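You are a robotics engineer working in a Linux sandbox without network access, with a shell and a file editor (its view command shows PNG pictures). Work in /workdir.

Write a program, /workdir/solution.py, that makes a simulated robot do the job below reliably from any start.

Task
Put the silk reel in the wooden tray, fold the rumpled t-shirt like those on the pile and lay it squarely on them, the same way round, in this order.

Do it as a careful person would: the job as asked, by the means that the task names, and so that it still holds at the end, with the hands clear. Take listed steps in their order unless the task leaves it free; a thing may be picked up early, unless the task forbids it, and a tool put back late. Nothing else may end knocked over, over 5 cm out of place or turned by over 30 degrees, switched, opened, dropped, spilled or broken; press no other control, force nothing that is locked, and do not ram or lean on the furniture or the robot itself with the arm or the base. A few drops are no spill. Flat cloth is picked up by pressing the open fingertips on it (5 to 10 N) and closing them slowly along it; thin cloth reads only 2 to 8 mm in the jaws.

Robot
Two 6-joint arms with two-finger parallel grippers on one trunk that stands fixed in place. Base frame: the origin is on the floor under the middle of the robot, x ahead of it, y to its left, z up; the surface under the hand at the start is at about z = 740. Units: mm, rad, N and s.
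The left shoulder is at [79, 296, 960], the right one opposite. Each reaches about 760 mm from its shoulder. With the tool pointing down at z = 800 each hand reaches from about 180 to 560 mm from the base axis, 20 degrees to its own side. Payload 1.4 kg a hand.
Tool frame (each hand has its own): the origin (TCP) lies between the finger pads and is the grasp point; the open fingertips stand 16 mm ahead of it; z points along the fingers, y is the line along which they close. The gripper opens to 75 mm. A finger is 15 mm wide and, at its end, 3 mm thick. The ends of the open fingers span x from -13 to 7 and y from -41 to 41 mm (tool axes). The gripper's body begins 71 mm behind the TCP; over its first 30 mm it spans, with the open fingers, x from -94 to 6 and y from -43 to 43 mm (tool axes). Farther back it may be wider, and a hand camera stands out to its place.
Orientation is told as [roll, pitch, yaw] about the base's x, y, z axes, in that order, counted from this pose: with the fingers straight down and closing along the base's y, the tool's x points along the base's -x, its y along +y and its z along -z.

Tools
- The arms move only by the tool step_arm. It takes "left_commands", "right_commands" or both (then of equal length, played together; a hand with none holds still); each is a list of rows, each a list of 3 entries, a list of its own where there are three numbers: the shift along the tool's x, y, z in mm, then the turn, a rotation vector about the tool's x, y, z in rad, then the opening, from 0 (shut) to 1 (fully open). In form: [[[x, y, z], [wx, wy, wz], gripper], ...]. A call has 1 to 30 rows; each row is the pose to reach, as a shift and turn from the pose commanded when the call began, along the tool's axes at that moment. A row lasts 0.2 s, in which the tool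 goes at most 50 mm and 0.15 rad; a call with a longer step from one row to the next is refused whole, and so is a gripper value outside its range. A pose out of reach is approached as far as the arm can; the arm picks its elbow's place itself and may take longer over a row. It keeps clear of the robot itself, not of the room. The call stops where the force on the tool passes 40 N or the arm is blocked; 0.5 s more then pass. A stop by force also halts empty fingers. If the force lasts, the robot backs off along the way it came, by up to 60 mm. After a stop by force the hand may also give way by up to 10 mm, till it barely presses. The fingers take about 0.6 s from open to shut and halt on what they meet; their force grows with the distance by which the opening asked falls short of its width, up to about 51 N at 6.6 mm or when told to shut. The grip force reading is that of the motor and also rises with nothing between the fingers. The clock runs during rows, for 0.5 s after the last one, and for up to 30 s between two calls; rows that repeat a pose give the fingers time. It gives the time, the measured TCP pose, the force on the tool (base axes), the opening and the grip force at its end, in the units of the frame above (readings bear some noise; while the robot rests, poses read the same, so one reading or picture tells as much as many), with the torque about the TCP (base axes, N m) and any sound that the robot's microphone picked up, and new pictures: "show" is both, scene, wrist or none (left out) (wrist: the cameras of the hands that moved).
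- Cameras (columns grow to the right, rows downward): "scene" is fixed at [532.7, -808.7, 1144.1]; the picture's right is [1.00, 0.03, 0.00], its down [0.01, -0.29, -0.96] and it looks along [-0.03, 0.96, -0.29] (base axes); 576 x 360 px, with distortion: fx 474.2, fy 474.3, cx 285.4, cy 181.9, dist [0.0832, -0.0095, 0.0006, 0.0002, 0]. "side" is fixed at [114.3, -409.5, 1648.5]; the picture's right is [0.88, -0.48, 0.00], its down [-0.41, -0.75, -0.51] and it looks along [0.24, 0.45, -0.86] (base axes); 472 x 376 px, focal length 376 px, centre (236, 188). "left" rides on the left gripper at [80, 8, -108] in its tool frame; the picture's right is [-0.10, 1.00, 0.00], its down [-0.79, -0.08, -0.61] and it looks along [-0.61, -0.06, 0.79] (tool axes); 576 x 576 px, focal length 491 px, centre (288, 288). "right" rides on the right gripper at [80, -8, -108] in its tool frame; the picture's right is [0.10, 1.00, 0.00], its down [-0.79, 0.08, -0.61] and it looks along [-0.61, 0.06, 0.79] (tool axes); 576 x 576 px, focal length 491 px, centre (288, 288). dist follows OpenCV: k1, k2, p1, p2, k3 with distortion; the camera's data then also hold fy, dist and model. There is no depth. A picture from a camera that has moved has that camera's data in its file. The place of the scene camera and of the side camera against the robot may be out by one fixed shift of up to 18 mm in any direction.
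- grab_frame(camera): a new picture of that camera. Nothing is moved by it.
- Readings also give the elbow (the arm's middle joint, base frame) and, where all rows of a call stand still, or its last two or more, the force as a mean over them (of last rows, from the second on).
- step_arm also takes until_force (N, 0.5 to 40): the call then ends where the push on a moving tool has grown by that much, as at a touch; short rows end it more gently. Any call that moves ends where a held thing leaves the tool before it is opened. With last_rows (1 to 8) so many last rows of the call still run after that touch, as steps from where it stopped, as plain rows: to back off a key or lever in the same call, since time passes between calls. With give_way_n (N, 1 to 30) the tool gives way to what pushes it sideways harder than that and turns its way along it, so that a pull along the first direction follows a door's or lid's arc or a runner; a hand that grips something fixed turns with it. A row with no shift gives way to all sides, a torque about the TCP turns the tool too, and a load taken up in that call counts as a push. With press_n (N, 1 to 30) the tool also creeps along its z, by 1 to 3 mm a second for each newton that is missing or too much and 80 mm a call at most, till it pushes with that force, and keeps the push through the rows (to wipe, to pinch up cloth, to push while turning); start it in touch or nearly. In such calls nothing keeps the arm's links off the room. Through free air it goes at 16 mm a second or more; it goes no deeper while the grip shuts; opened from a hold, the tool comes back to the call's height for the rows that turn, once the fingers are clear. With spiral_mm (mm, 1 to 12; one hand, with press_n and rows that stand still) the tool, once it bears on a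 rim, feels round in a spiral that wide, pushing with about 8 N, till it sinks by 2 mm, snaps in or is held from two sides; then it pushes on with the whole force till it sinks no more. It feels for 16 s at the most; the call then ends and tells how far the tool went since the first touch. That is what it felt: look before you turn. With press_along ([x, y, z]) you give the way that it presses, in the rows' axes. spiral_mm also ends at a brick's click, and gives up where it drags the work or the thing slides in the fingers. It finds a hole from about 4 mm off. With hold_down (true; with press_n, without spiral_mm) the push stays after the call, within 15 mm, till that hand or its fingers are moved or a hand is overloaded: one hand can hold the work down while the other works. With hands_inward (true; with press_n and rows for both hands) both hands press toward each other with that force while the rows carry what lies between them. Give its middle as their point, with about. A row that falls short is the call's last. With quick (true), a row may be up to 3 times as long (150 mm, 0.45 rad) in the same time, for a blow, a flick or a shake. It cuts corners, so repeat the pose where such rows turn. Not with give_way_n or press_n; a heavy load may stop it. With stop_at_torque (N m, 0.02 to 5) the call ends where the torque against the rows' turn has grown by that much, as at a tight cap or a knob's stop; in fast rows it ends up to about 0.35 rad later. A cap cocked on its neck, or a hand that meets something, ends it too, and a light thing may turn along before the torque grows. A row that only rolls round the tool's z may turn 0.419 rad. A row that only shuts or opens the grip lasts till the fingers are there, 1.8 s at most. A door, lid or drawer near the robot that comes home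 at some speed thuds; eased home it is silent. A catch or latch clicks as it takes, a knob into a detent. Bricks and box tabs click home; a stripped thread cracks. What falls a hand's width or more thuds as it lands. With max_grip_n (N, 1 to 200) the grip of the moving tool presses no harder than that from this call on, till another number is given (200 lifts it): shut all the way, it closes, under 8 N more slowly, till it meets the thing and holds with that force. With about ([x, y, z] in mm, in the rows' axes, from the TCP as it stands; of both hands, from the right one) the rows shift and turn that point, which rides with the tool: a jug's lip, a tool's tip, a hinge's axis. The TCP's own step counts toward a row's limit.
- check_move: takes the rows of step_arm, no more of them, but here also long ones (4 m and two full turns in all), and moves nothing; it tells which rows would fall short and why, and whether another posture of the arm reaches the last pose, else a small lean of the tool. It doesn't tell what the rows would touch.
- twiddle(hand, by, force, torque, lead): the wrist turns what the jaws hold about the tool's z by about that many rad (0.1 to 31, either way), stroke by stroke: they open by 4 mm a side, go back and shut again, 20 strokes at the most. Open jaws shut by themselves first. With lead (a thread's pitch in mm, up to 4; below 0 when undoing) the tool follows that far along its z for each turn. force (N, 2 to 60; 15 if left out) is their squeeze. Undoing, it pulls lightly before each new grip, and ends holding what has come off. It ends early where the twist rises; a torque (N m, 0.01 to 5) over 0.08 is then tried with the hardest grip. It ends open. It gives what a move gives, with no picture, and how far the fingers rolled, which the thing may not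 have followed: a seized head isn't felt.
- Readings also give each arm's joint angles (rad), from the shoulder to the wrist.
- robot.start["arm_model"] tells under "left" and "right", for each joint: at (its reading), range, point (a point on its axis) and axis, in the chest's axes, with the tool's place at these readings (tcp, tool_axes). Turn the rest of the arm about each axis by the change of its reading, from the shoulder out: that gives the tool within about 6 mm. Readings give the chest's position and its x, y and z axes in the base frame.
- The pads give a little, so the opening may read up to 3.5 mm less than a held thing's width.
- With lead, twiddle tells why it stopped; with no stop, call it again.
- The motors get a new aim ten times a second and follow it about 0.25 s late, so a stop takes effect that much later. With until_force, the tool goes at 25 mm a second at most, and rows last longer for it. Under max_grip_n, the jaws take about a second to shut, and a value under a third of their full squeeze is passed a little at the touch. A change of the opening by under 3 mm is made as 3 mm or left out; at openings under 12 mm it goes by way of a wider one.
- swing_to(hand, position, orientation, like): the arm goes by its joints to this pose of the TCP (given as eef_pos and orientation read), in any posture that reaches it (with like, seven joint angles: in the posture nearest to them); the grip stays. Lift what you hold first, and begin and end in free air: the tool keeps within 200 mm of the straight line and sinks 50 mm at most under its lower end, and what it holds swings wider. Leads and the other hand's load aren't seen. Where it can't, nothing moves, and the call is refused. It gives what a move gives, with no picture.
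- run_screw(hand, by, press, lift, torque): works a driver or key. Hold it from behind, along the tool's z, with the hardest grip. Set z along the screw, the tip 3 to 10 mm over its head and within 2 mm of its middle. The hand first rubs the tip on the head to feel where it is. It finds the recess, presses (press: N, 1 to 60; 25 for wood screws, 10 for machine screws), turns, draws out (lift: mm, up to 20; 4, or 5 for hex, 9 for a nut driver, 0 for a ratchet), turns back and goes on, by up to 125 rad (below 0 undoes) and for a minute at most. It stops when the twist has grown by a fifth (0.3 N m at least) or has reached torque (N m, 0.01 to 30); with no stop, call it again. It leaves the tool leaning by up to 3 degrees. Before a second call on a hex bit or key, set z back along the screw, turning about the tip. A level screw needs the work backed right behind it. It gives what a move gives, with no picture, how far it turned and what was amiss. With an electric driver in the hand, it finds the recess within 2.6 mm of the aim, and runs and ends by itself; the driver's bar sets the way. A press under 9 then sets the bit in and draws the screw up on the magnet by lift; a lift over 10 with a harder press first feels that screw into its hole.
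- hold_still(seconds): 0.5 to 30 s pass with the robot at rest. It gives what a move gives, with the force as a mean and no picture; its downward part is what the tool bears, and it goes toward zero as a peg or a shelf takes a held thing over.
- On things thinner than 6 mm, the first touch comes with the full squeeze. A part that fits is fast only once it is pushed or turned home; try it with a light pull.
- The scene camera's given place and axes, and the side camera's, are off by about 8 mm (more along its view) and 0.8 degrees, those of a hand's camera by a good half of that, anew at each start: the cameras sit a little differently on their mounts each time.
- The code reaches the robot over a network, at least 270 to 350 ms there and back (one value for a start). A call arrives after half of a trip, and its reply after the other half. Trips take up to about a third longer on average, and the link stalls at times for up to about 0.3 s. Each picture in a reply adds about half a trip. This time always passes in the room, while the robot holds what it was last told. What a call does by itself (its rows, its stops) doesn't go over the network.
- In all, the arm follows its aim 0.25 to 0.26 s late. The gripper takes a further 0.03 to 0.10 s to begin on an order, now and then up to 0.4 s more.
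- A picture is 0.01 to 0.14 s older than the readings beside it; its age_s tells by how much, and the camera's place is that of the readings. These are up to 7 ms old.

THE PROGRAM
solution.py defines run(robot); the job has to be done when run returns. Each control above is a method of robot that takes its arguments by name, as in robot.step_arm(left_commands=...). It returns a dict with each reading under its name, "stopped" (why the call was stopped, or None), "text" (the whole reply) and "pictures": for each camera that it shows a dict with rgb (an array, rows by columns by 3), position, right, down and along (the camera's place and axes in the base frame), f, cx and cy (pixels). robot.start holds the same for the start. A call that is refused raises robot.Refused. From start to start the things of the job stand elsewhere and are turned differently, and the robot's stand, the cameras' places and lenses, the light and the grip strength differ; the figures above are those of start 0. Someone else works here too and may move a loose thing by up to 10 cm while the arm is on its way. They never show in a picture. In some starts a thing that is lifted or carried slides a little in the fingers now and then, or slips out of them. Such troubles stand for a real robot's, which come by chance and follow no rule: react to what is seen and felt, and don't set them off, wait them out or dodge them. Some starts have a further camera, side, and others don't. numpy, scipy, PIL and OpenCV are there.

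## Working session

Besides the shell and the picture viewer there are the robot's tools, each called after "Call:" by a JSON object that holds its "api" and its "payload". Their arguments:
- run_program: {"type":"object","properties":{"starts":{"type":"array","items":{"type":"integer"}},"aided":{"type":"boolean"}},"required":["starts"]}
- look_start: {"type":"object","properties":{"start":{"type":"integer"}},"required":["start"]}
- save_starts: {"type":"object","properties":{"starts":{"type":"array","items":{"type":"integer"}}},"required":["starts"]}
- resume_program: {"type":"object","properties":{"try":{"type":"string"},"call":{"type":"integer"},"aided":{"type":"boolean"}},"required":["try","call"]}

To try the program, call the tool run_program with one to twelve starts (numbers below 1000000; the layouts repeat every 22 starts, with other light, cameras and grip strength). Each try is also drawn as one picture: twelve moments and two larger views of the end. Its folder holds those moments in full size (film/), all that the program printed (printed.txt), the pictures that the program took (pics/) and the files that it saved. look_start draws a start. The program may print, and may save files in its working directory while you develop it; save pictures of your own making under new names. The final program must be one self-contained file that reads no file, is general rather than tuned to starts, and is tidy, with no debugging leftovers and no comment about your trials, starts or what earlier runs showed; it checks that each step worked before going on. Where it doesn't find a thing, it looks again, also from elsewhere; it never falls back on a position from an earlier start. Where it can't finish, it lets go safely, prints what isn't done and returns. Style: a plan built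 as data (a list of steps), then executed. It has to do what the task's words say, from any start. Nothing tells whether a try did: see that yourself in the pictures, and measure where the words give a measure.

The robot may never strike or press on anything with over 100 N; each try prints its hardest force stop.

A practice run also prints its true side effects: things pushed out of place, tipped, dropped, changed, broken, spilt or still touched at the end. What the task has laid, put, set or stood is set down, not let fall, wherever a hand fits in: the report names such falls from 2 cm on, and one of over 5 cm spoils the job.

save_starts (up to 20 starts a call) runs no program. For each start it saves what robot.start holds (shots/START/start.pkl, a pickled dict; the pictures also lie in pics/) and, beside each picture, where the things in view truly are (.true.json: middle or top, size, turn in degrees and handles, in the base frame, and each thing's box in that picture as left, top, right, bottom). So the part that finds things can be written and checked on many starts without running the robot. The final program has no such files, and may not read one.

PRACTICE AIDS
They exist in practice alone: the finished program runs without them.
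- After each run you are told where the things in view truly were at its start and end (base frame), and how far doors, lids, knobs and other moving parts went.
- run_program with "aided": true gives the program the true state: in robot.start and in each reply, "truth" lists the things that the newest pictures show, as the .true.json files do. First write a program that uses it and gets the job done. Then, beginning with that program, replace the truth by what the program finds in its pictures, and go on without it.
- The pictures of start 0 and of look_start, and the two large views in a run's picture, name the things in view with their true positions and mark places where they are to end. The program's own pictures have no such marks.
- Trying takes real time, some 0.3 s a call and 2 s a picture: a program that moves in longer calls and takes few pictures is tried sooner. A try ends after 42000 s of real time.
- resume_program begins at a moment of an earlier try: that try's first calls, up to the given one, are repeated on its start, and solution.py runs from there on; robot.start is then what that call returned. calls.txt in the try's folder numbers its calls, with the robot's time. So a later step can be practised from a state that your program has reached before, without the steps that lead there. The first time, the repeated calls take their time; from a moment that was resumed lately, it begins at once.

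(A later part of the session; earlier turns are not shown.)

```bash
cd /workdir; cat > dev/mont.py <<'E'
import cv2,numpy as np,sys
def mont(files,cols,out,labels=None,w=None):
    ims=[cv2.imread(f) if isinstance(f,str) else f for f in files]
    if w: ims=[cv2.resize(i,(w,int(i.shape[0]*w/i.shape[1])),interpolation=cv2.INTER_AREA if w<i.shape[1] else cv2.INTER_CUBIC) for i in ims]
    H=max(i.shape[0] for i in ims);W=max(i.shape[1] for i in ims)
    rows=(len(ims)+cols-1)//cols
    M=np.zeros((rows*H,cols*W,3),np.uint8)
    for k,i in enumerate(ims):
        r,c=divmod(k,cols); M[r*H:r*H+i.shape[0],c*W:c*W+i.shape[1]]=i
        if labels: cv2.putText(M,str(labels[k]),(c*W+4,r*H+18),0,0.6,(0,0,255),2)
    cv2.imwrite(out,M)
if __name__=='__main__':
    for j,rg in enumerate([range(0,12),range(12,24)]):
        mont([f'shots/{s}/pics/000_side.png' for s in rg],4,f'dev/side{j}.png',list(rg))
        mont([f'shots/{s}/pics/000_scene.png' for s in rg],3,f'dev/scene{j}.png',list(rg))
E
python3 dev/mont.py
```

```text
(no output)
```

View /workdir/dev/side0.png

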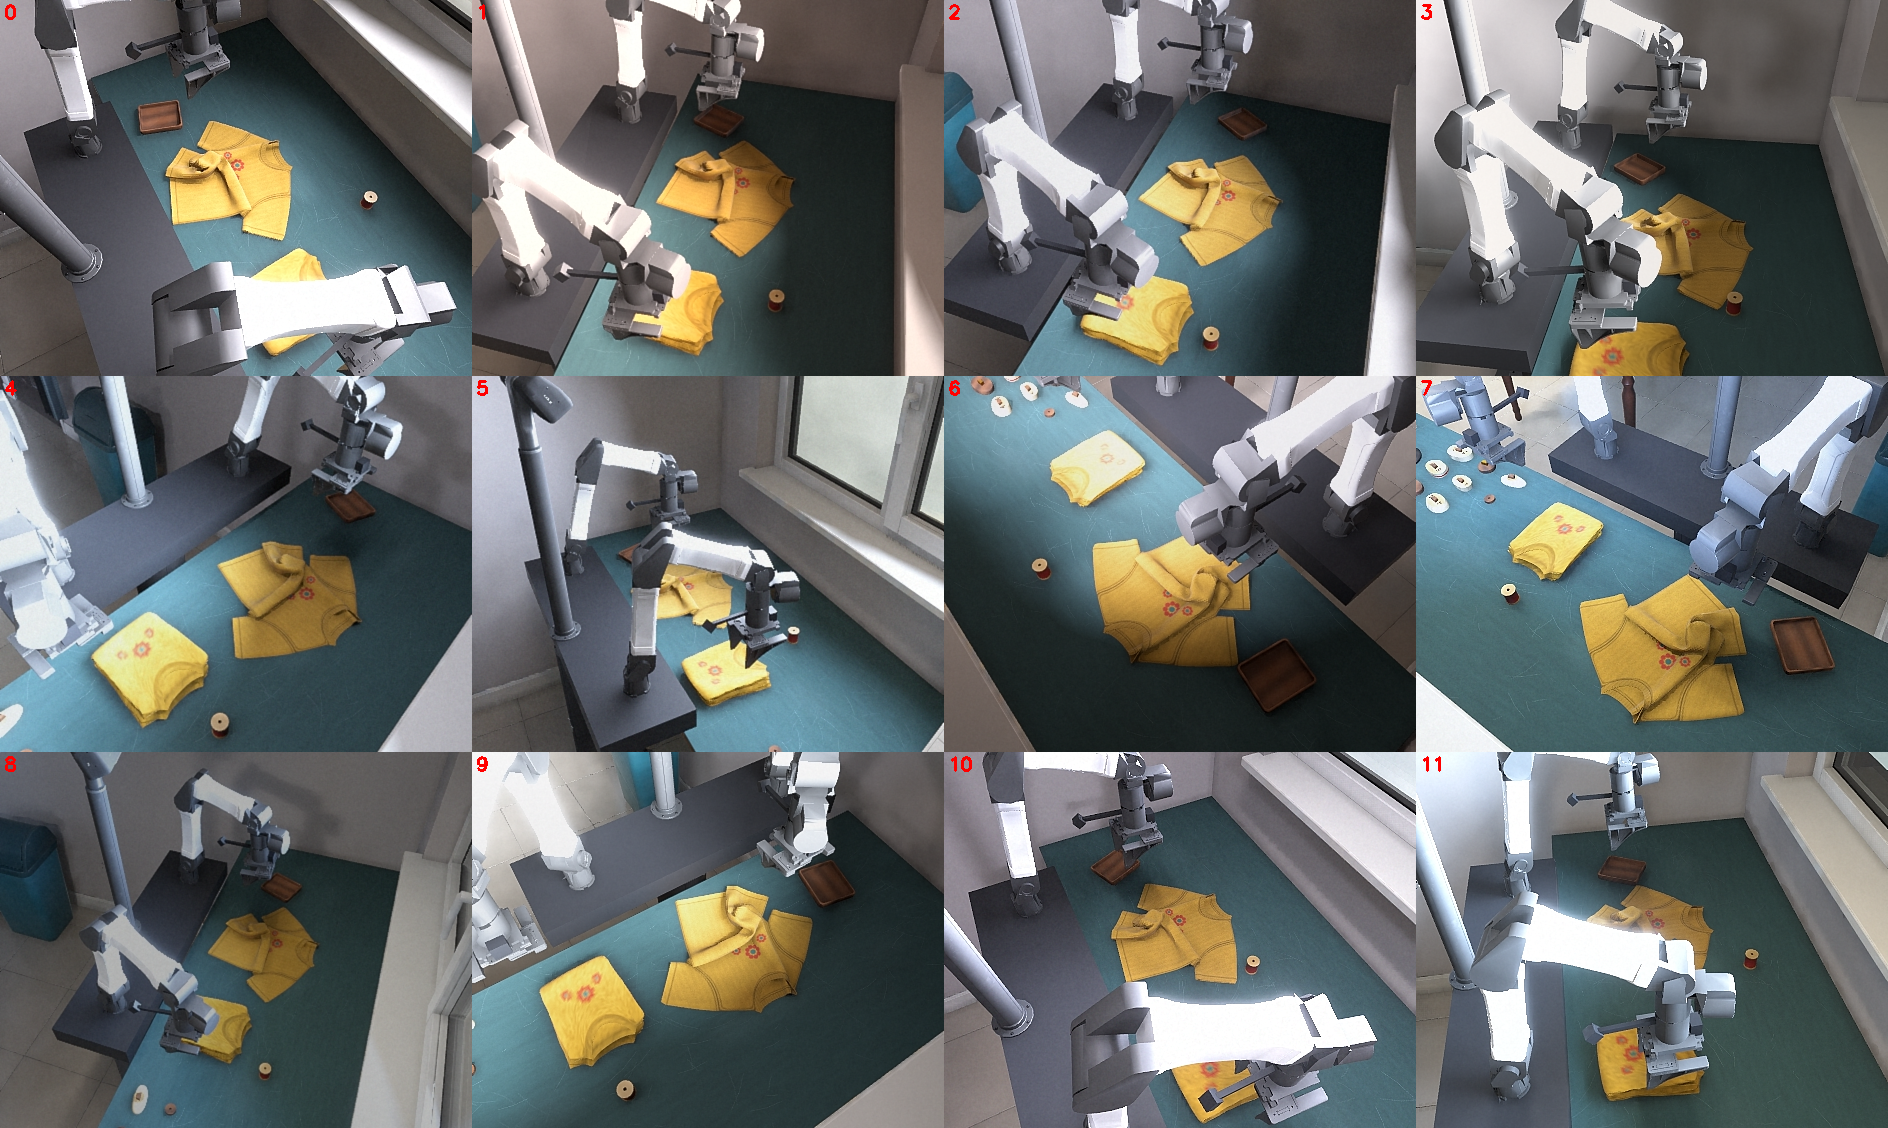

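View /workdir/dev/scene1.png

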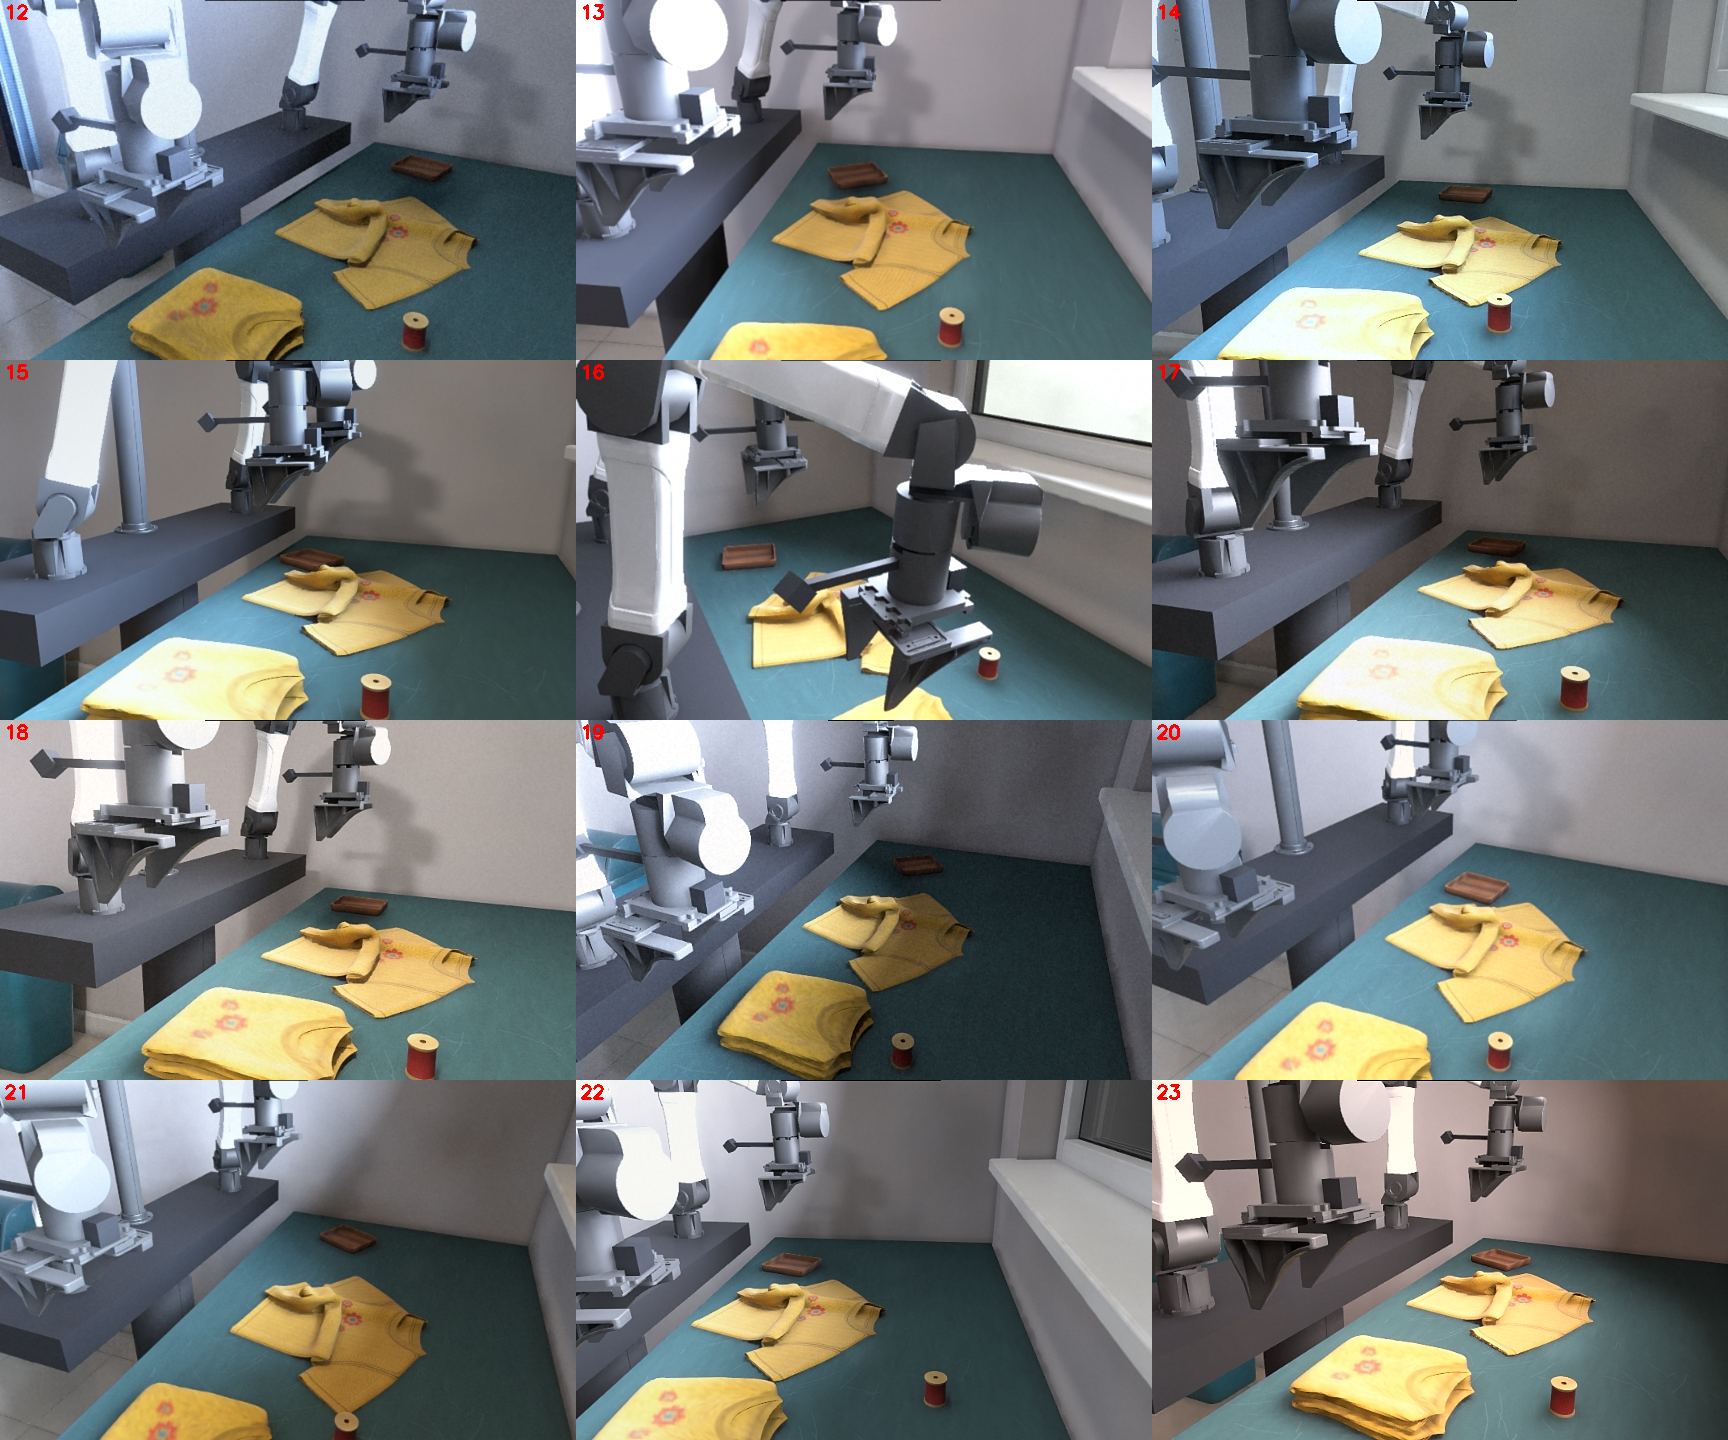

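```bash
cd /workdir; cat > dev/kin0.py <<'E'
import pickle,numpy as np
from scipy.spatial.transform import Rotation as Rot
np.set_printoptions(precision=2,suppress=True,linewidth=150)
def fk(m,q,allp=False):
    R=np.eye(3);t=np.zeros(3);pts=[];axs=[]
    for i in range(7):
        a=np.array(m['axis'][i],float);p=np.array(m['point'][i],float)
        pts.append(R@p+t);axs.append(R@a)
        if np.linalg.norm(a)<.5: continue
        r=Rot.from_rotvec(a/np.linalg.norm(a)*(q[i]-m['at'][i])).as_matrix()
        t=t+R@(p-r@p);R=R@r
    T=R@np.array(m['tcp'])+t; A=R@np.array(m['tool_axes']).T
    return (T,A,np.array(pts),np.array(axs)) if allp else (T,A)
for s in (0,9):
  st=pickle.load(open(f'shots/{s}/start.pkl','rb'))
  for h in ('left','right'):
    m=st['arm_model'][h]
    T,A,P,X=fk(m,[0,0,0,np.pi/2,np.pi/2,np.pi/2,0],True)
    print(h,T,'\n',A,'\n',np.c_[P,X])
E
python3 dev/kin0.py; python3 - <<'E'
import cv2,sys
sys.path.insert(0,'/workdir/dev')
from mont import mont
import os
os.chdir('/workdir')
mont([f'shots/{s}/pics/000_{c}.png' for s in (3,9,13,15,19,21) for c in ('left','right')],4,'dev/w.png',[f'{s}{c}' for s in (3,9,13,15,19,21) for c in 'LR'],w=480)
E
```

```text
left [280.98 299.96  83.71] 
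 [[-1. -0. -0.]
 [-0.  1. -0.]
 [ 0. -0. -1.]] 
 [[ 60.   300.   -40.9    0.     0.    -1.  ]
 [ 80.01 299.93  -0.     0.     1.     0.  ]
 [ 80.01 299.93  -0.     0.     0.     0.  ]
 [ 79.96 299.99 263.98   0.     1.     0.  ]
 [325.   299.93 323.96   0.     1.    -0.  ]
 [364.44 300.02 249.95   1.    -0.    -0.  ]
 [325.03 299.98 214.66   0.     0.     1.  ]]
right [ 281.   -300.04   83.67] 
 [[-1. -0.  0.]
 [-0.  1. -0.]
 [-0.  0. -1.]] 
 [[  60.   -300.    -40.9     0.      0.      1.  ]
 [  80.02 -300.01    0.     -0.      1.      0.  ]
 [  80.02 -300.01    0.      0.      0.      0.  ]
 [  80.   -300.    263.97   -0.      1.      0.  ]
 [ 325.02 -299.95  324.04   -0.      1.     -0.  ]
 [ 364.45 -299.96  249.99   -1.     -0.     -0.  ]
 [ 324.98 -299.95  214.73    0.     -0.     -1.  ]]
left [280.94 300.03  83.66] 
 [[-1. -0.  0.]
 [-0.  1. -0.]
 [ 0. -0. -1.]] 
 [[ 60.   300.   -40.9    0.     0.    -1.  ]
 [ 80.02 300.    -0.    -0.     1.     0.  ]
 [ 80.02 300.     0.     0.     0.     0.  ]
 [ 80.   299.99 264.02  -0.     1.    -0.  ]
 [324.96 299.97 324.03  -0.     1.    -0.  ]
 [364.45 299.99 250.     1.     0.     0.  ]
 [324.94 300.03 214.73  -0.     0.     1.  ]]
right [ 280.95 -299.94   83.68] 
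 [[-1. -0.  0.]
 [-0.  1. -0.]
 [-0. -0. -1.]] 
 [[  60.   -300.    -40.9     0.      0.      1.  ]
 [  80.01 -299.91    0.     -0.      1.      0.  ]
 [  80.01 -299.91    0.      0.      0.      0.  ]
 [  79.98 -300.    264.04   -0.      1.     -0.  ]
 [ 324.99 -300.02  323.98   -0.      1.      0.  ]
 [ 364.5  -300.01  249.97   -1.     -0.     -0.  ]
 [ 325.02 -299.94  214.68    0.     -0.     -1.  ]]
```

View /workdir/dev/w.png

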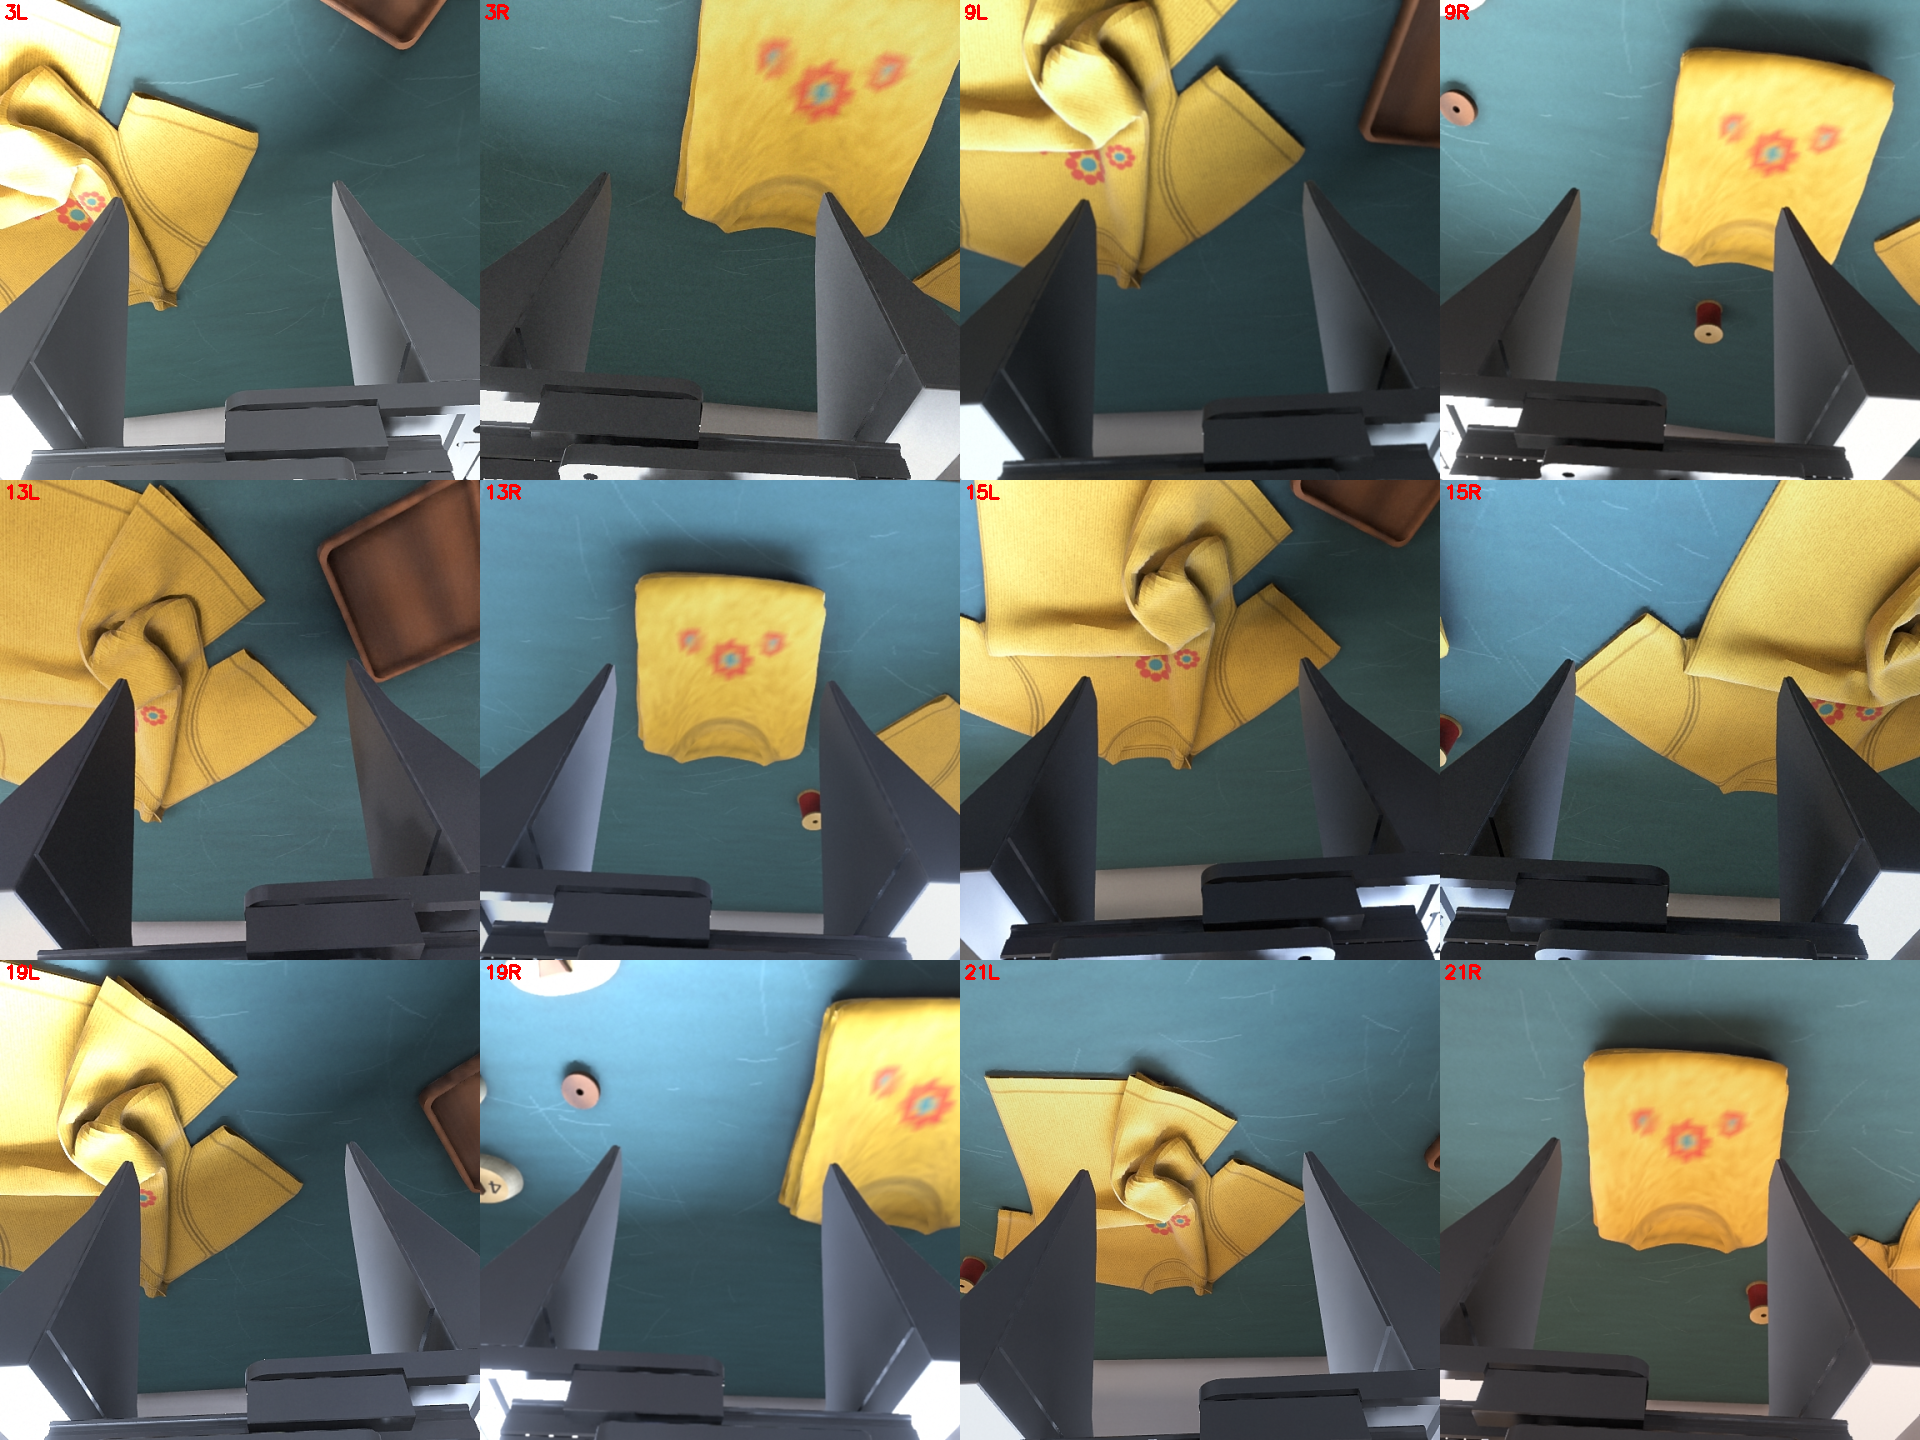

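```bash
cd /workdir; cat > dev/base0.py <<'E'
import time, pickle, os
import numpy as np
from scipy.spatial.transform import Rotation as Rot
DOWN = np.diag([-1.0, 1.0, -1.0])
SIDE = {"left": 1.0, "right": -1.0}
def rx(a): return Rot.from_rotvec([a,0,0]).as_matrix()
def ry(a): return Rot.from_rotvec([0,a,0]).as_matrix()
def rz(a): return Rot.from_rotvec([0,0,a]).as_matrix()
def from_rpy(o): return Rot.from_euler("xyz", o).as_matrix() @ DOWN
def to_rpy(R): return Rot.from_matrix(R @ DOWN).as_euler("xyz")
def ik(hand, p, R):
    w = np.asarray(p, float) - 166.3 * R[:, 2] - 44.0 * R[:, 0] - [60.0, 300.0 * SIDE[hand], 960.0]
    az = np.arctan2(w[1], w[0])
    A = rz(-az) @ R
    th = np.arcsin(np.clip(A[1, 2], -1, 1)); psi = np.arctan2(-A[0, 2], -A[2, 2])
    G = rx(-th) @ ry(-psi) @ A @ DOWN
    gam = np.arctan2(G[1, 0], G[0, 0])
    r = np.hypot(w[0], w[1]) - 20 + 74 * np.sin(psi); z = w[2] + 74 * np.cos(psi)
    d = np.hypot(r, z); L1, L2 = 264.0, np.hypot(245, 60)
    c = (d * d - L1 * L1 - L2 * L2) / (2 * L1 * L2)
    if abs(c) > 1: return None
    e = np.arccos(c)
    q2 = np.arctan2(r, z) - np.arctan2(L2 * np.sin(e), L1 + L2 * np.cos(e))
    q4 = e + np.arctan2(60, 245)
    q5 = psi + np.pi - q2 - q4
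    return np.array([az, q2, q4, q5, th, gam]), d
LO=np.array([-2.58,-1.53,0.035,-1.536,-1.53,-2.059]);HI=np.array([2.58,2.05,3.05,1.536,1.53,2.059])
def ok(hand,p,R,m=0.03,dmax=508):
    s=ik(hand,p,R)
    return s is not None and s[1]<dmax and np.all(s[0]>LO+m) and np.all(s[0]<HI-m)
def aim(hand,p,tilt=0.0,roll=0.0):
    az=np.arctan2(p[1]-300*SIDE[hand],p[0]-60)
    return rz(az)@ry(-tilt)@rz(roll)@DOWN
E
python3 - <<'E'
import sys; sys.path.insert(0,'/workdir/dev')
from base0 import *
print(ik('left',[319.5, 229.7, 1025.5],from_rpy([-0.009, -0.002, -0.002])))
for tilt in (-30,-15,0,15,30,45,60,90):
    print('tilt',tilt)
    for z in (1400,1300,1200,1150,1100,1050,1000,950,900,850,800,750):
        rs=[r for r in range(60,800,5) if ok('left',[60+r,300,z],aim('left',[60+r,300,z],np.radians(tilt)))]
        if rs: print('   z',z,rs[0],rs[-1],end=';')
    print()
E
```

```text
(array([-0.22344001,  0.16158423,  1.46873469,  1.50734582, -0.00834097,
        0.22144739]), np.float64(421.9193391107704))
tilt -30
   z 950 70 125;   z 900 60 255;   z 850 60 305;   z 800 60 335;   z 750 60 355;
tilt -15
   z 950 60 290;   z 900 60 355;   z 850 60 390;   z 800 60 415;   z 750 60 420;
tilt 0
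   z 1000 110 340;   z 950 60 410;   z 900 60 450;   z 850 60 465;   z 800 60 475;   z 750 65 480;
tilt 15
   z 1050 135 400;   z 1000 75 460;   z 950 60 490;   z 900 60 510;   z 850 60 525;   z 800 85 540;   z 750 130 545;
tilt 30
   z 1150 240 350;   z 1100 135 450;   z 1050 85 495;   z 1000 60 530;   z 950 60 555;   z 900 60 580;   z 850 70 595;   z 800 165 605;   z 750 195 605;
tilt 45
   z 1200 185 410;   z 1150 115 480;   z 1100 90 535;   z 1050 90 575;   z 1000 90 605;   z 950 90 625;   z 900 120 645;   z 850 185 655;   z 800 245 665;   z 750 255 665;
tilt 60
   z 1300 255 305;   z 1200 125 520;   z 1150 125 575;   z 1100 125 615;   z 1050 125 645;   z 1000 125 670;   z 950 160 690;   z 900 185 700;   z 850 290 710;   z 800 300 710;   z 750 330 710;
tilt 90
   z 1400 170 410;   z 1300 170 590;   z 1200 170 680;   z 1150 170 710;   z 1100 190 730;   z 1050 225 750;   z 1000 305 760;   z 950 350 765;   z 900 475 765;   z 850 535 760;   z 800 570 750;   z 750 590 740;
```

```bash
cd /workdir; cat > dev/exp1.py <<'E'
REC=[]
class Bot:
    def __init__(s, robot):
        s.r=robot; s.last=robot.start
        s.cmd={h:(np.array(s.last[h+'_eef_pos']),from_rpy(s.last[h+'_orientation'])) for h in SIDE}
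        s.grip={h:1.0 for h in SIDE}
    def call(s,name,**k):
        t=time.time(); t0=s.last.get('t')
        r=getattr(s.r,name)(**k)
        REC.append((name,k,r))
        if 't' in r: s.last=r
        print(name,'real %.1f'%(time.time()-t),'t',r.get('t'),r.get('stopped'))
        return r
    def move(s,goals,grip={},speed=40,n=None,hold=0,**k):
        if n is None:
            n=1
            for h,(p,R) in goals.items():
                p0,R0=s.cmd[h]
                n=max(n,int(np.ceil(np.linalg.norm(p-p0)/speed)),int(np.ceil(Rot.from_matrix(R0.T@R).magnitude()/0.14)))
        for h,(p,R) in goals.items():
            p0,R0=s.cmd[h]; d=R0.T@(np.array(p)-p0); w=Rot.from_matrix(R0.T@R).as_rotvec()
            g=grip.get(h,s.grip[h]); s.grip[h]=g
            k[h+'_commands']=[[(d*min(1,(i+1)/n)).tolist(),(w*min(1,(i+1)/n)).tolist(),g] for i in range(n+hold)]
            s.cmd[h]=(np.array(p,float),R)
        r=s.call('step_arm',**k)
        for h in goals:
            print('   ',h,'err',np.round(np.array(r[h+'_eef_pos'])-s.cmd[h][0],1),np.round(Rot.from_matrix(from_rpy(r[h+'_orientation'])@s.cmd[h][1].T).as_rotvec(),3),r[h+'_force'],r[h+'_gripper_width'],r[h+'_gripper_force'])
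        return r
def run(robot):
    print(os.getcwd(),os.listdir('.'),os.path.exists('/workdir/dev/base0.py'), [a for a in dir(robot) if a[0]!='_'])
    b=Bot(robot)
    def P(h,r,az,z,tilt,roll=0):
        az=np.radians(az);p=np.array([60+r*np.cos(az),300*SIDE[h]+r*np.sin(az),z])
        return p,aim(h,p,np.radians(tilt),np.radians(roll))
    views=[((300,-40,1010,0),(300,0,1010,0)),((280,-30,950,-15),(280,-10,950,-15)),((250,10,1010,0),(300,40,1010,0)),((200,10,950,-15),(280,40,950,-15)),((380,20,1070,15),(380,30,1070,15)),((380,-30,880,0),(380,0,880,0))]
    for l,r in views:
        res=b.move({'left':P('left',*l),'right':P('right',*r)},show='both',hold=1)
    print(res['text']); print({k:v for k,v in res.items() if k not in('pictures','text')})
    print(b.call('grab_frame',camera='side').keys())
    print(b.call('hold_still',seconds=3.0)['text'])
    pickle.dump(REC,open('rec.pkl','wb'))
E
cat dev/base0.py dev/exp1.py > solution.py
```

```text
(no output)
```

Call:
{"api": "run_program", "payload": {"starts": [0], "aided": true}}

```text
start 0: the program ran to its end; ended at 21 s after 8 calls; force stops 0; side effects: none; picture: runs/003_start0/film.png
truly, at the start (base frame, mm): silk reel middle [666.0, -145.0, 761.0], turned -50.0 degrees; wooden tray top [285.0, 405.0, 744.0], turned -107.0 degrees; rumpled t-shirt middle [372.0, 119.0, 748.0], its own corners (two of the hem, then the upper outer ends) [[300.0, 270.0, 742.0], [173.0, 49.0, 742.0], [415.0, -121.0, 743.0], [429.0, 317.0, 741.0]], the middle of its top edge [547.0, 110.0, 742.0], 67% lying open; folded yellow t-shirt middle [338.0, -267.0, 771.0], turned -89.0 degrees; folded yellow t-shirt middle [349.0, -274.0, 750.0], turned -91.0 degrees; neck disc middle [319.0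, -555.0, 744.0], turned -90.0 degrees; wooden tray middle [285.0, 405.0, 750.0], turned -107.0 degrees
truly, at the end (base frame, mm): silk reel middle [666.0, -145.0, 761.0], turned -50.0 degrees; wooden tray top [285.0, 405.0, 744.0], turned -107.0 degrees; rumpled t-shirt middle [372.0, 119.0, 748.0], its own corners (two of the hem, then the upper outer ends) [[300.0, 270.0, 742.0], [173.0, 49.0, 742.0], [415.0, -121.0, 743.0], [429.0, 317.0, 741.0]], the middle of its top edge [547.0, 110.0, 742.0], 67% lying open; folded yellow t-shirt middle [338.0, -267.0, 771.0], turned -89.0 degrees; folded yellow t-shirt middle [349.0, -274.0, 750.0], turned -91.0 degrees; wooden tray middle [285.0, 405.0, 750.0], turned -107.0 degrees
right_eef_pos': [438.5, -299.3, 881.6], 'right_orientation': [0.0, -0.005, 0.003], 'right_force': [-1.9, 0.4, 0.7], 'right_moment': [-0.03, 0.03, -0.01], 'right_gripper_width': 75.0, 'right_gripper_force': 0.0, 'right_joint angles': [0.002, 0.627, 0.0, 1.393, 1.119, 1.571, 0.0], 'right_elbow': [234.9, -300.0, 1174.1], "left joints allow a turn about the tool's z of": [2.094, -2.094], "right joints allow a turn about the tool's z of": [2.094, -2.094], 'chest position': [0.1, 0.1, 960.0], 'chest axes': [[1.0, -0.0001, 0.0], [0.0001, 1.0, 0.0], [0.0, 0.0, 1.0]], 'truth': [{'name': 'silk reel', 'centre': [666.0, -145.0, 761.0], 'size': [33.0, 32.0, 42.0], 'yaw': -50.0, 'tilt': 0, 'foot_top_z': [740.0, 782.0]}, {'name': 'wooden tray', 'top': [285.0, 405.0, 744.0], 'size': [100.0, 120.0], 'yaw': -107.0}, {'name': 'rumpled t-shirt', 'centre': [372.0, 119.0, 748.0], 'corners': [[418.0, 322.0, 742.0], [173.0, 49.0, 742.0], [404.0, -126.0, 743.0], [565.0, 151.0, 749.0]], 'top_z': 794.0, 'own_corners': [[300.0, 270.0, 742.0], [173.0, 49.0, 742.0], [415.0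, -121.0, 743.0], [429.0, 317.0, 741.0]], 'lies_open': 0.67, 'neck': [547.0, 110.0, 742.0]}, {'name': 'folded yellow t-shirt', 'centre': [338.0, -267.0, 771.0], 'size': [189.0, 229.0, 21.0], 'yaw': -89.0, 'tilt': 0, 'foot_top_z': [761.0, 782.0]}, {'name': 'folded yellow t-shirt', 'centre': [349.0, -274.0, 750.0], 'size': [189.0, 229.0, 21.0], 'yaw': -91.0, 'tilt': 0, 'foot_top_z': [738.0, 762.0]}, {'name': 'wooden tray', 'centre': [285.0, 405.0, 750.0], 'size': [110.0, 130.0, 20.0], 'yaw': -107.0, 'tilt': 0, 'foot_top_z': [740.0, 760.0]}]}
grab_frame real 0.7 t None None
dict_keys(['stopped', 'text', 'taken', 'truth', 'pictures'])
hold_still real 1.8 t 20.5 None
t: 20.5
left_eef_pos: [386.2, 112.6, 882.2]
left_orientation: [0.003, 0.002, -0.518]
left_force: [-3.2, 1.3, -0.2]
left_mean force: [-3.12, 2.0, -0.18]
left_moment: [0.03, 0.03, 0.05]
left_gripper_width: 75.0
left_gripper_force: 0.0
left_joint angles: [0.522, 0.621, 0.0, 1.396, 1.124, 1.574, 0.003]
left_elbow: [210.9, 212.8, 1175.0]
right_eef_pos: [438.5, -299.6, 881.6]
right_orientation: [0.0, -0.005, 0.002]
right_force: [-1.0, -0.3, 0.2]
right_mean force: [-1.2, 0.12, 0.56]
right_moment: [-0.02, 0.05, 0.03]
right_gripper_width: 75.0
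right_gripper_force: 0.0
right_joint angles: [0.002, 0.627, 0.0, 1.393, 1.119, 1.571, -0.002]
right_elbow: [234.9, -300.0, 1174.1]
chest position: [0.1, 0.1, 960.0]
chest axes: [[1.0, 0.0, 0.0], [0.0, 1.0, 0.0], [0.0, 0.0, 1.0]]
```

```bash
cd /workdir; ls runs runs/003_start0 runs/003_start0/*/ | head -80; cut -c1-260 runs/003_start0/printed.txt | head -60; cat runs/003_start0/calls.txt | cut -c1-200
```

```text
runs:
003_start0

runs/003_start0:
calls.txt
film
film.png
pics
printed.txt
rec.pkl
solution.py

runs/003_start0/film/:
00_0s.png
01_2s.png
02_2s.png
03_4s.png
04_7s.png
05_7s.png
06_9s.png
07_9s.png
08_12s.png
09_16s.png
10_16s.png
11_21s.png

runs/003_start0/pics/:
000_left.json
000_left.png
000_right.json
000_right.png
000_scene.json
000_scene.png
000_side.json
000_side.png
001_left.json
001_left.png
001_right.json
001_right.png
001_scene.json
001_scene.png
002_left.json
002_left.png
002_right.json
002_right.png
002_scene.json
002_scene.png
003_left.json
003_left.png
003_right.json
003_right.png
003_scene.json
003_scene.png
004_left.json
004_left.png
004_right.json
004_right.png
004_scene.json
004_scene.png
005_left.json
005_left.png
005_right.json
005_right.png
005_scene.json
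005_scene.png
006_left.json
006_left.png
006_right.json
006_right.png
006_scene.json
006_scene.png
007_side.json
007_side.png
/workdir/runs/003_start0 ['.link', 'solution.py', 'printed.txt', 'pics'] True ['Refused', 'start']
step_arm real 2.1 t 1.9 None
    left err [-3.4  1.1 -0.6] [-0.004  0.01   0.009] [-3.2, 1.5, -2.6] 75.0 0.2
    right err [-0.5 -1.7  0.5] [-0.    -0.005 -0.002] [-3.1, -0.6, -1.9] 75.0 0.0
step_arm real 2.1 t 4.1 None
    left err [ 1.3 -3.   4.3] [-0.011 -0.014 -0.001] [-0.1, -0.4, 0.3] 75.0 0.1
    right err [1.9 0.4 3.2] [-0.005 -0.015  0.002] [0.1, 0.6, 0.8] 75.0 0.0
step_arm real 2.7 t 7.2 None
    left err [-4.2  1.8 -5.1] [0.005 0.022 0.005] [-0.4, 0.3, -1.5] 75.0 0.0
    right err [ 1.4  0.5 -1.5] [ 0.014 -0.005 -0.   ] [-1.5, -1.7, -1.8] 75.0 0.1
step_arm real 2.0 t 9.2 None
    left err [-0.3  0.5  5.2] [ 0.006 -0.012  0.003] [0.7, 0.2, 1.1] 75.0 0.1
    right err [2.7 0.6 1.7] [ 0.013 -0.016 -0.   ] [0.7, -0.2, 1.2] 75.0 0.1
step_arm real 2.5 t 12.0 None
    left err [-2.1 -1.2 -0.2] [ 0.011 -0.006 -0.01 ] [-4.2, -2.6, -4.2] 75.0 0.0
    right err [-2.2  1.1 -0.3] [ 0.    -0.008  0.004] [-0.8, 0.0, 0.0] 75.0 0.1
step_arm real 2.8 t 15.6 None
    left err [-3.1  2.9  2.2] [0.004 0.    0.006] [-2.5, 1.0, -0.3] 75.0 0.1
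    right err [-1.5  0.7  1.6] [ 0.    -0.005  0.003] [-1.9, 0.4, 0.7] 75.0 0.0
t: 15.6
left_eef_pos: [386.0, 112.9, 882.2]
left_orientation: [0.003, 0.002, -0.518]
left_force: [-2.5, 1.0, -0.3]
left_moment: [0.05, 0.0, 0.01]
left_gripper_width: 75.0
left_gripper_force: 0.1
left_joint angles: [0.522, 0.621, 0.0, 1.398, 1.124, 1.574, 0.003]
left_elbow: [210.9, 212.8, 1175.0]
right_eef_pos: [438.5, -299.3, 881.6]
right_orientation: [0.0, -0.005, 0.003]
right_force: [-1.9, 0.4, 0.7]
right_moment: [-0.03, 0.03, -0.01]
right_gripper_width: 75.0
right_gripper_force: 0.0
right_joint angles: [0.002, 0.627, 0.0, 1.393, 1.119, 1.571, 0.0]
right_elbow: [234.9, -300.0, 1174.1]
left joints allow a turn about the tool's z of: [2.094, -2.094]
right joints allow a turn about the tool's z of: [2.094, -2.094]
chest position: [0.1, 0.1, 960.0]
chest axes: [[1.0, -0.0001, 0.0], [0.0001, 1.0, 0.0], [0.0, 0.0, 1.0]]
{'stopped': None, 't': 15.6, 'left_eef_pos': [386.0, 112.9, 882.2], 'left_orientation': [0.003, 0.002, -0.518], 'left_force': [-2.5, 1.0, -0.3], 'left_moment': [0.05, 0.0, 0.01], 'left_gripper_width': 75.0, 'left_gripper_force': 0.1, 'left_joint angles': [0.52
grab_frame real 0.7 t None None
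dict_keys(['stopped', 'text', 'taken', 'truth', 'pictures'])
hold_still real 1.8 t 20.5 None
t: 20.5
left_eef_pos: [386.2, 112.6, 882.2]
left_orientation: [0.003, 0.002, -0.518]
left_force: [-3.2, 1.3, -0.2]
left_mean force: [-3.12, 2.0, -0.18]
left_moment: [0.03, 0.03, 0.05]
left_gripper_width: 75.0
left_gripper_force: 0.0
left_joint angles: [0.522, 0.621, 0.0, 1.396, 1.124, 1.574, 0.003]
left_elbow: [210.9, 212.8, 1175.0]
right_eef_pos: [438.5, -299.6, 881.6]
right_orientation: [0.0, -0.005, 0.002]
right_force: [-1.0, -0.3, 0.2]
right_mean force: [-1.2, 0.12, 0.56]
right_moment: [-0.02, 0.05, 0.03]
right_gripper_width: 75.0
1 1.9 s step_arm
2 4.1 s step_arm
3 7.2 s step_arm
4 9.2 s step_arm
5 12.0 s step_arm
6 15.6 s step_arm
7 16.5 s grab_frame
8 20.5 s hold_still
```

```bash
cd /workdir; cat > dev/vis.py <<'E'
import cv2,numpy as np,pickle,sys
sys.path.insert(0,'/workdir/dev')
from mont import mont
def project(c,P):
    d=np.asarray(P,float)-c['position']
    z=d@c['along']; x=d@c['right']/z; y=d@c['down']/z
    if 'dist' in c:
        k1,k2,p1,p2,k3=c['dist']; r2=x*x+y*y; s=1+k1*r2+k2*r2*r2+k3*r2**3
        x,y=x*s+2*p1*x*y+p2*(r2+2*x*x),y*s+p1*(r2+2*y*y)+2*p2*x*y
    u=c['f']*x+c['cx'];v=c.get('fy',c['f'])*y+c['cy']
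    return np.where(z>0,u,-1e4),np.where(z>0,v,-1e4)
def top(c,z=742,x0=100,x1=800,y0=-600,y1=600,s=1.5):
    X,Y=np.meshgrid(np.arange(x1,x0,-s),np.arange(y1,y0,-s),indexing='ij')
    u,v=project(c,np.stack([X,Y,np.full_like(X,z)],-1))
    im=cv2.remap(np.ascontiguousarray(c['rgb'][...,::-1]),(u-.5).astype('f4'),(v-.5).astype('f4'),cv2.INTER_LINEAR)
    f=lambda p:(int(round((y1-p[1])/s)),int(round((x1-p[0])/s)))
    return im,f
def mark(im,f,truth):
    for t in truth:
        for p in t.get('own_corners',[])+([t['neck']] if 'neck' in t else []): cv2.drawMarker(im,f(p),(255,0,255),0,10,1)
        if 'size' in t and 'centre' in t:
            a=np.radians(t['yaw']);u=np.array([np.cos(a),np.sin(a)])*t['size'][0]/2;v=np.array([-np.sin(a),np.cos(a)])*t['size'][1]/2
            c=np.array(t['centre'][:2]);cv2.polylines(im,[np.array([f(c+u+v),f(c+u-v),f(c-u-v),f(c-u+v)])],True,(255,0,255),1)
E
python3 - <<'E'
import sys; sys.path.insert(0,'/workdir/dev')
from vis import *
R=pickle.load(open('/workdir/runs/003_start0/rec.pkl','rb'))
ims=[]
for n,k,r in R[:6]:
    for h in ('left','right'):
        im,f=top(r['pictures'][h],s=2); mark(im,f,r['truth']); ims.append(im)
mont(ims,3,'/workdir/dev/t.png',range(12))
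E
```

```text
(no output)
```

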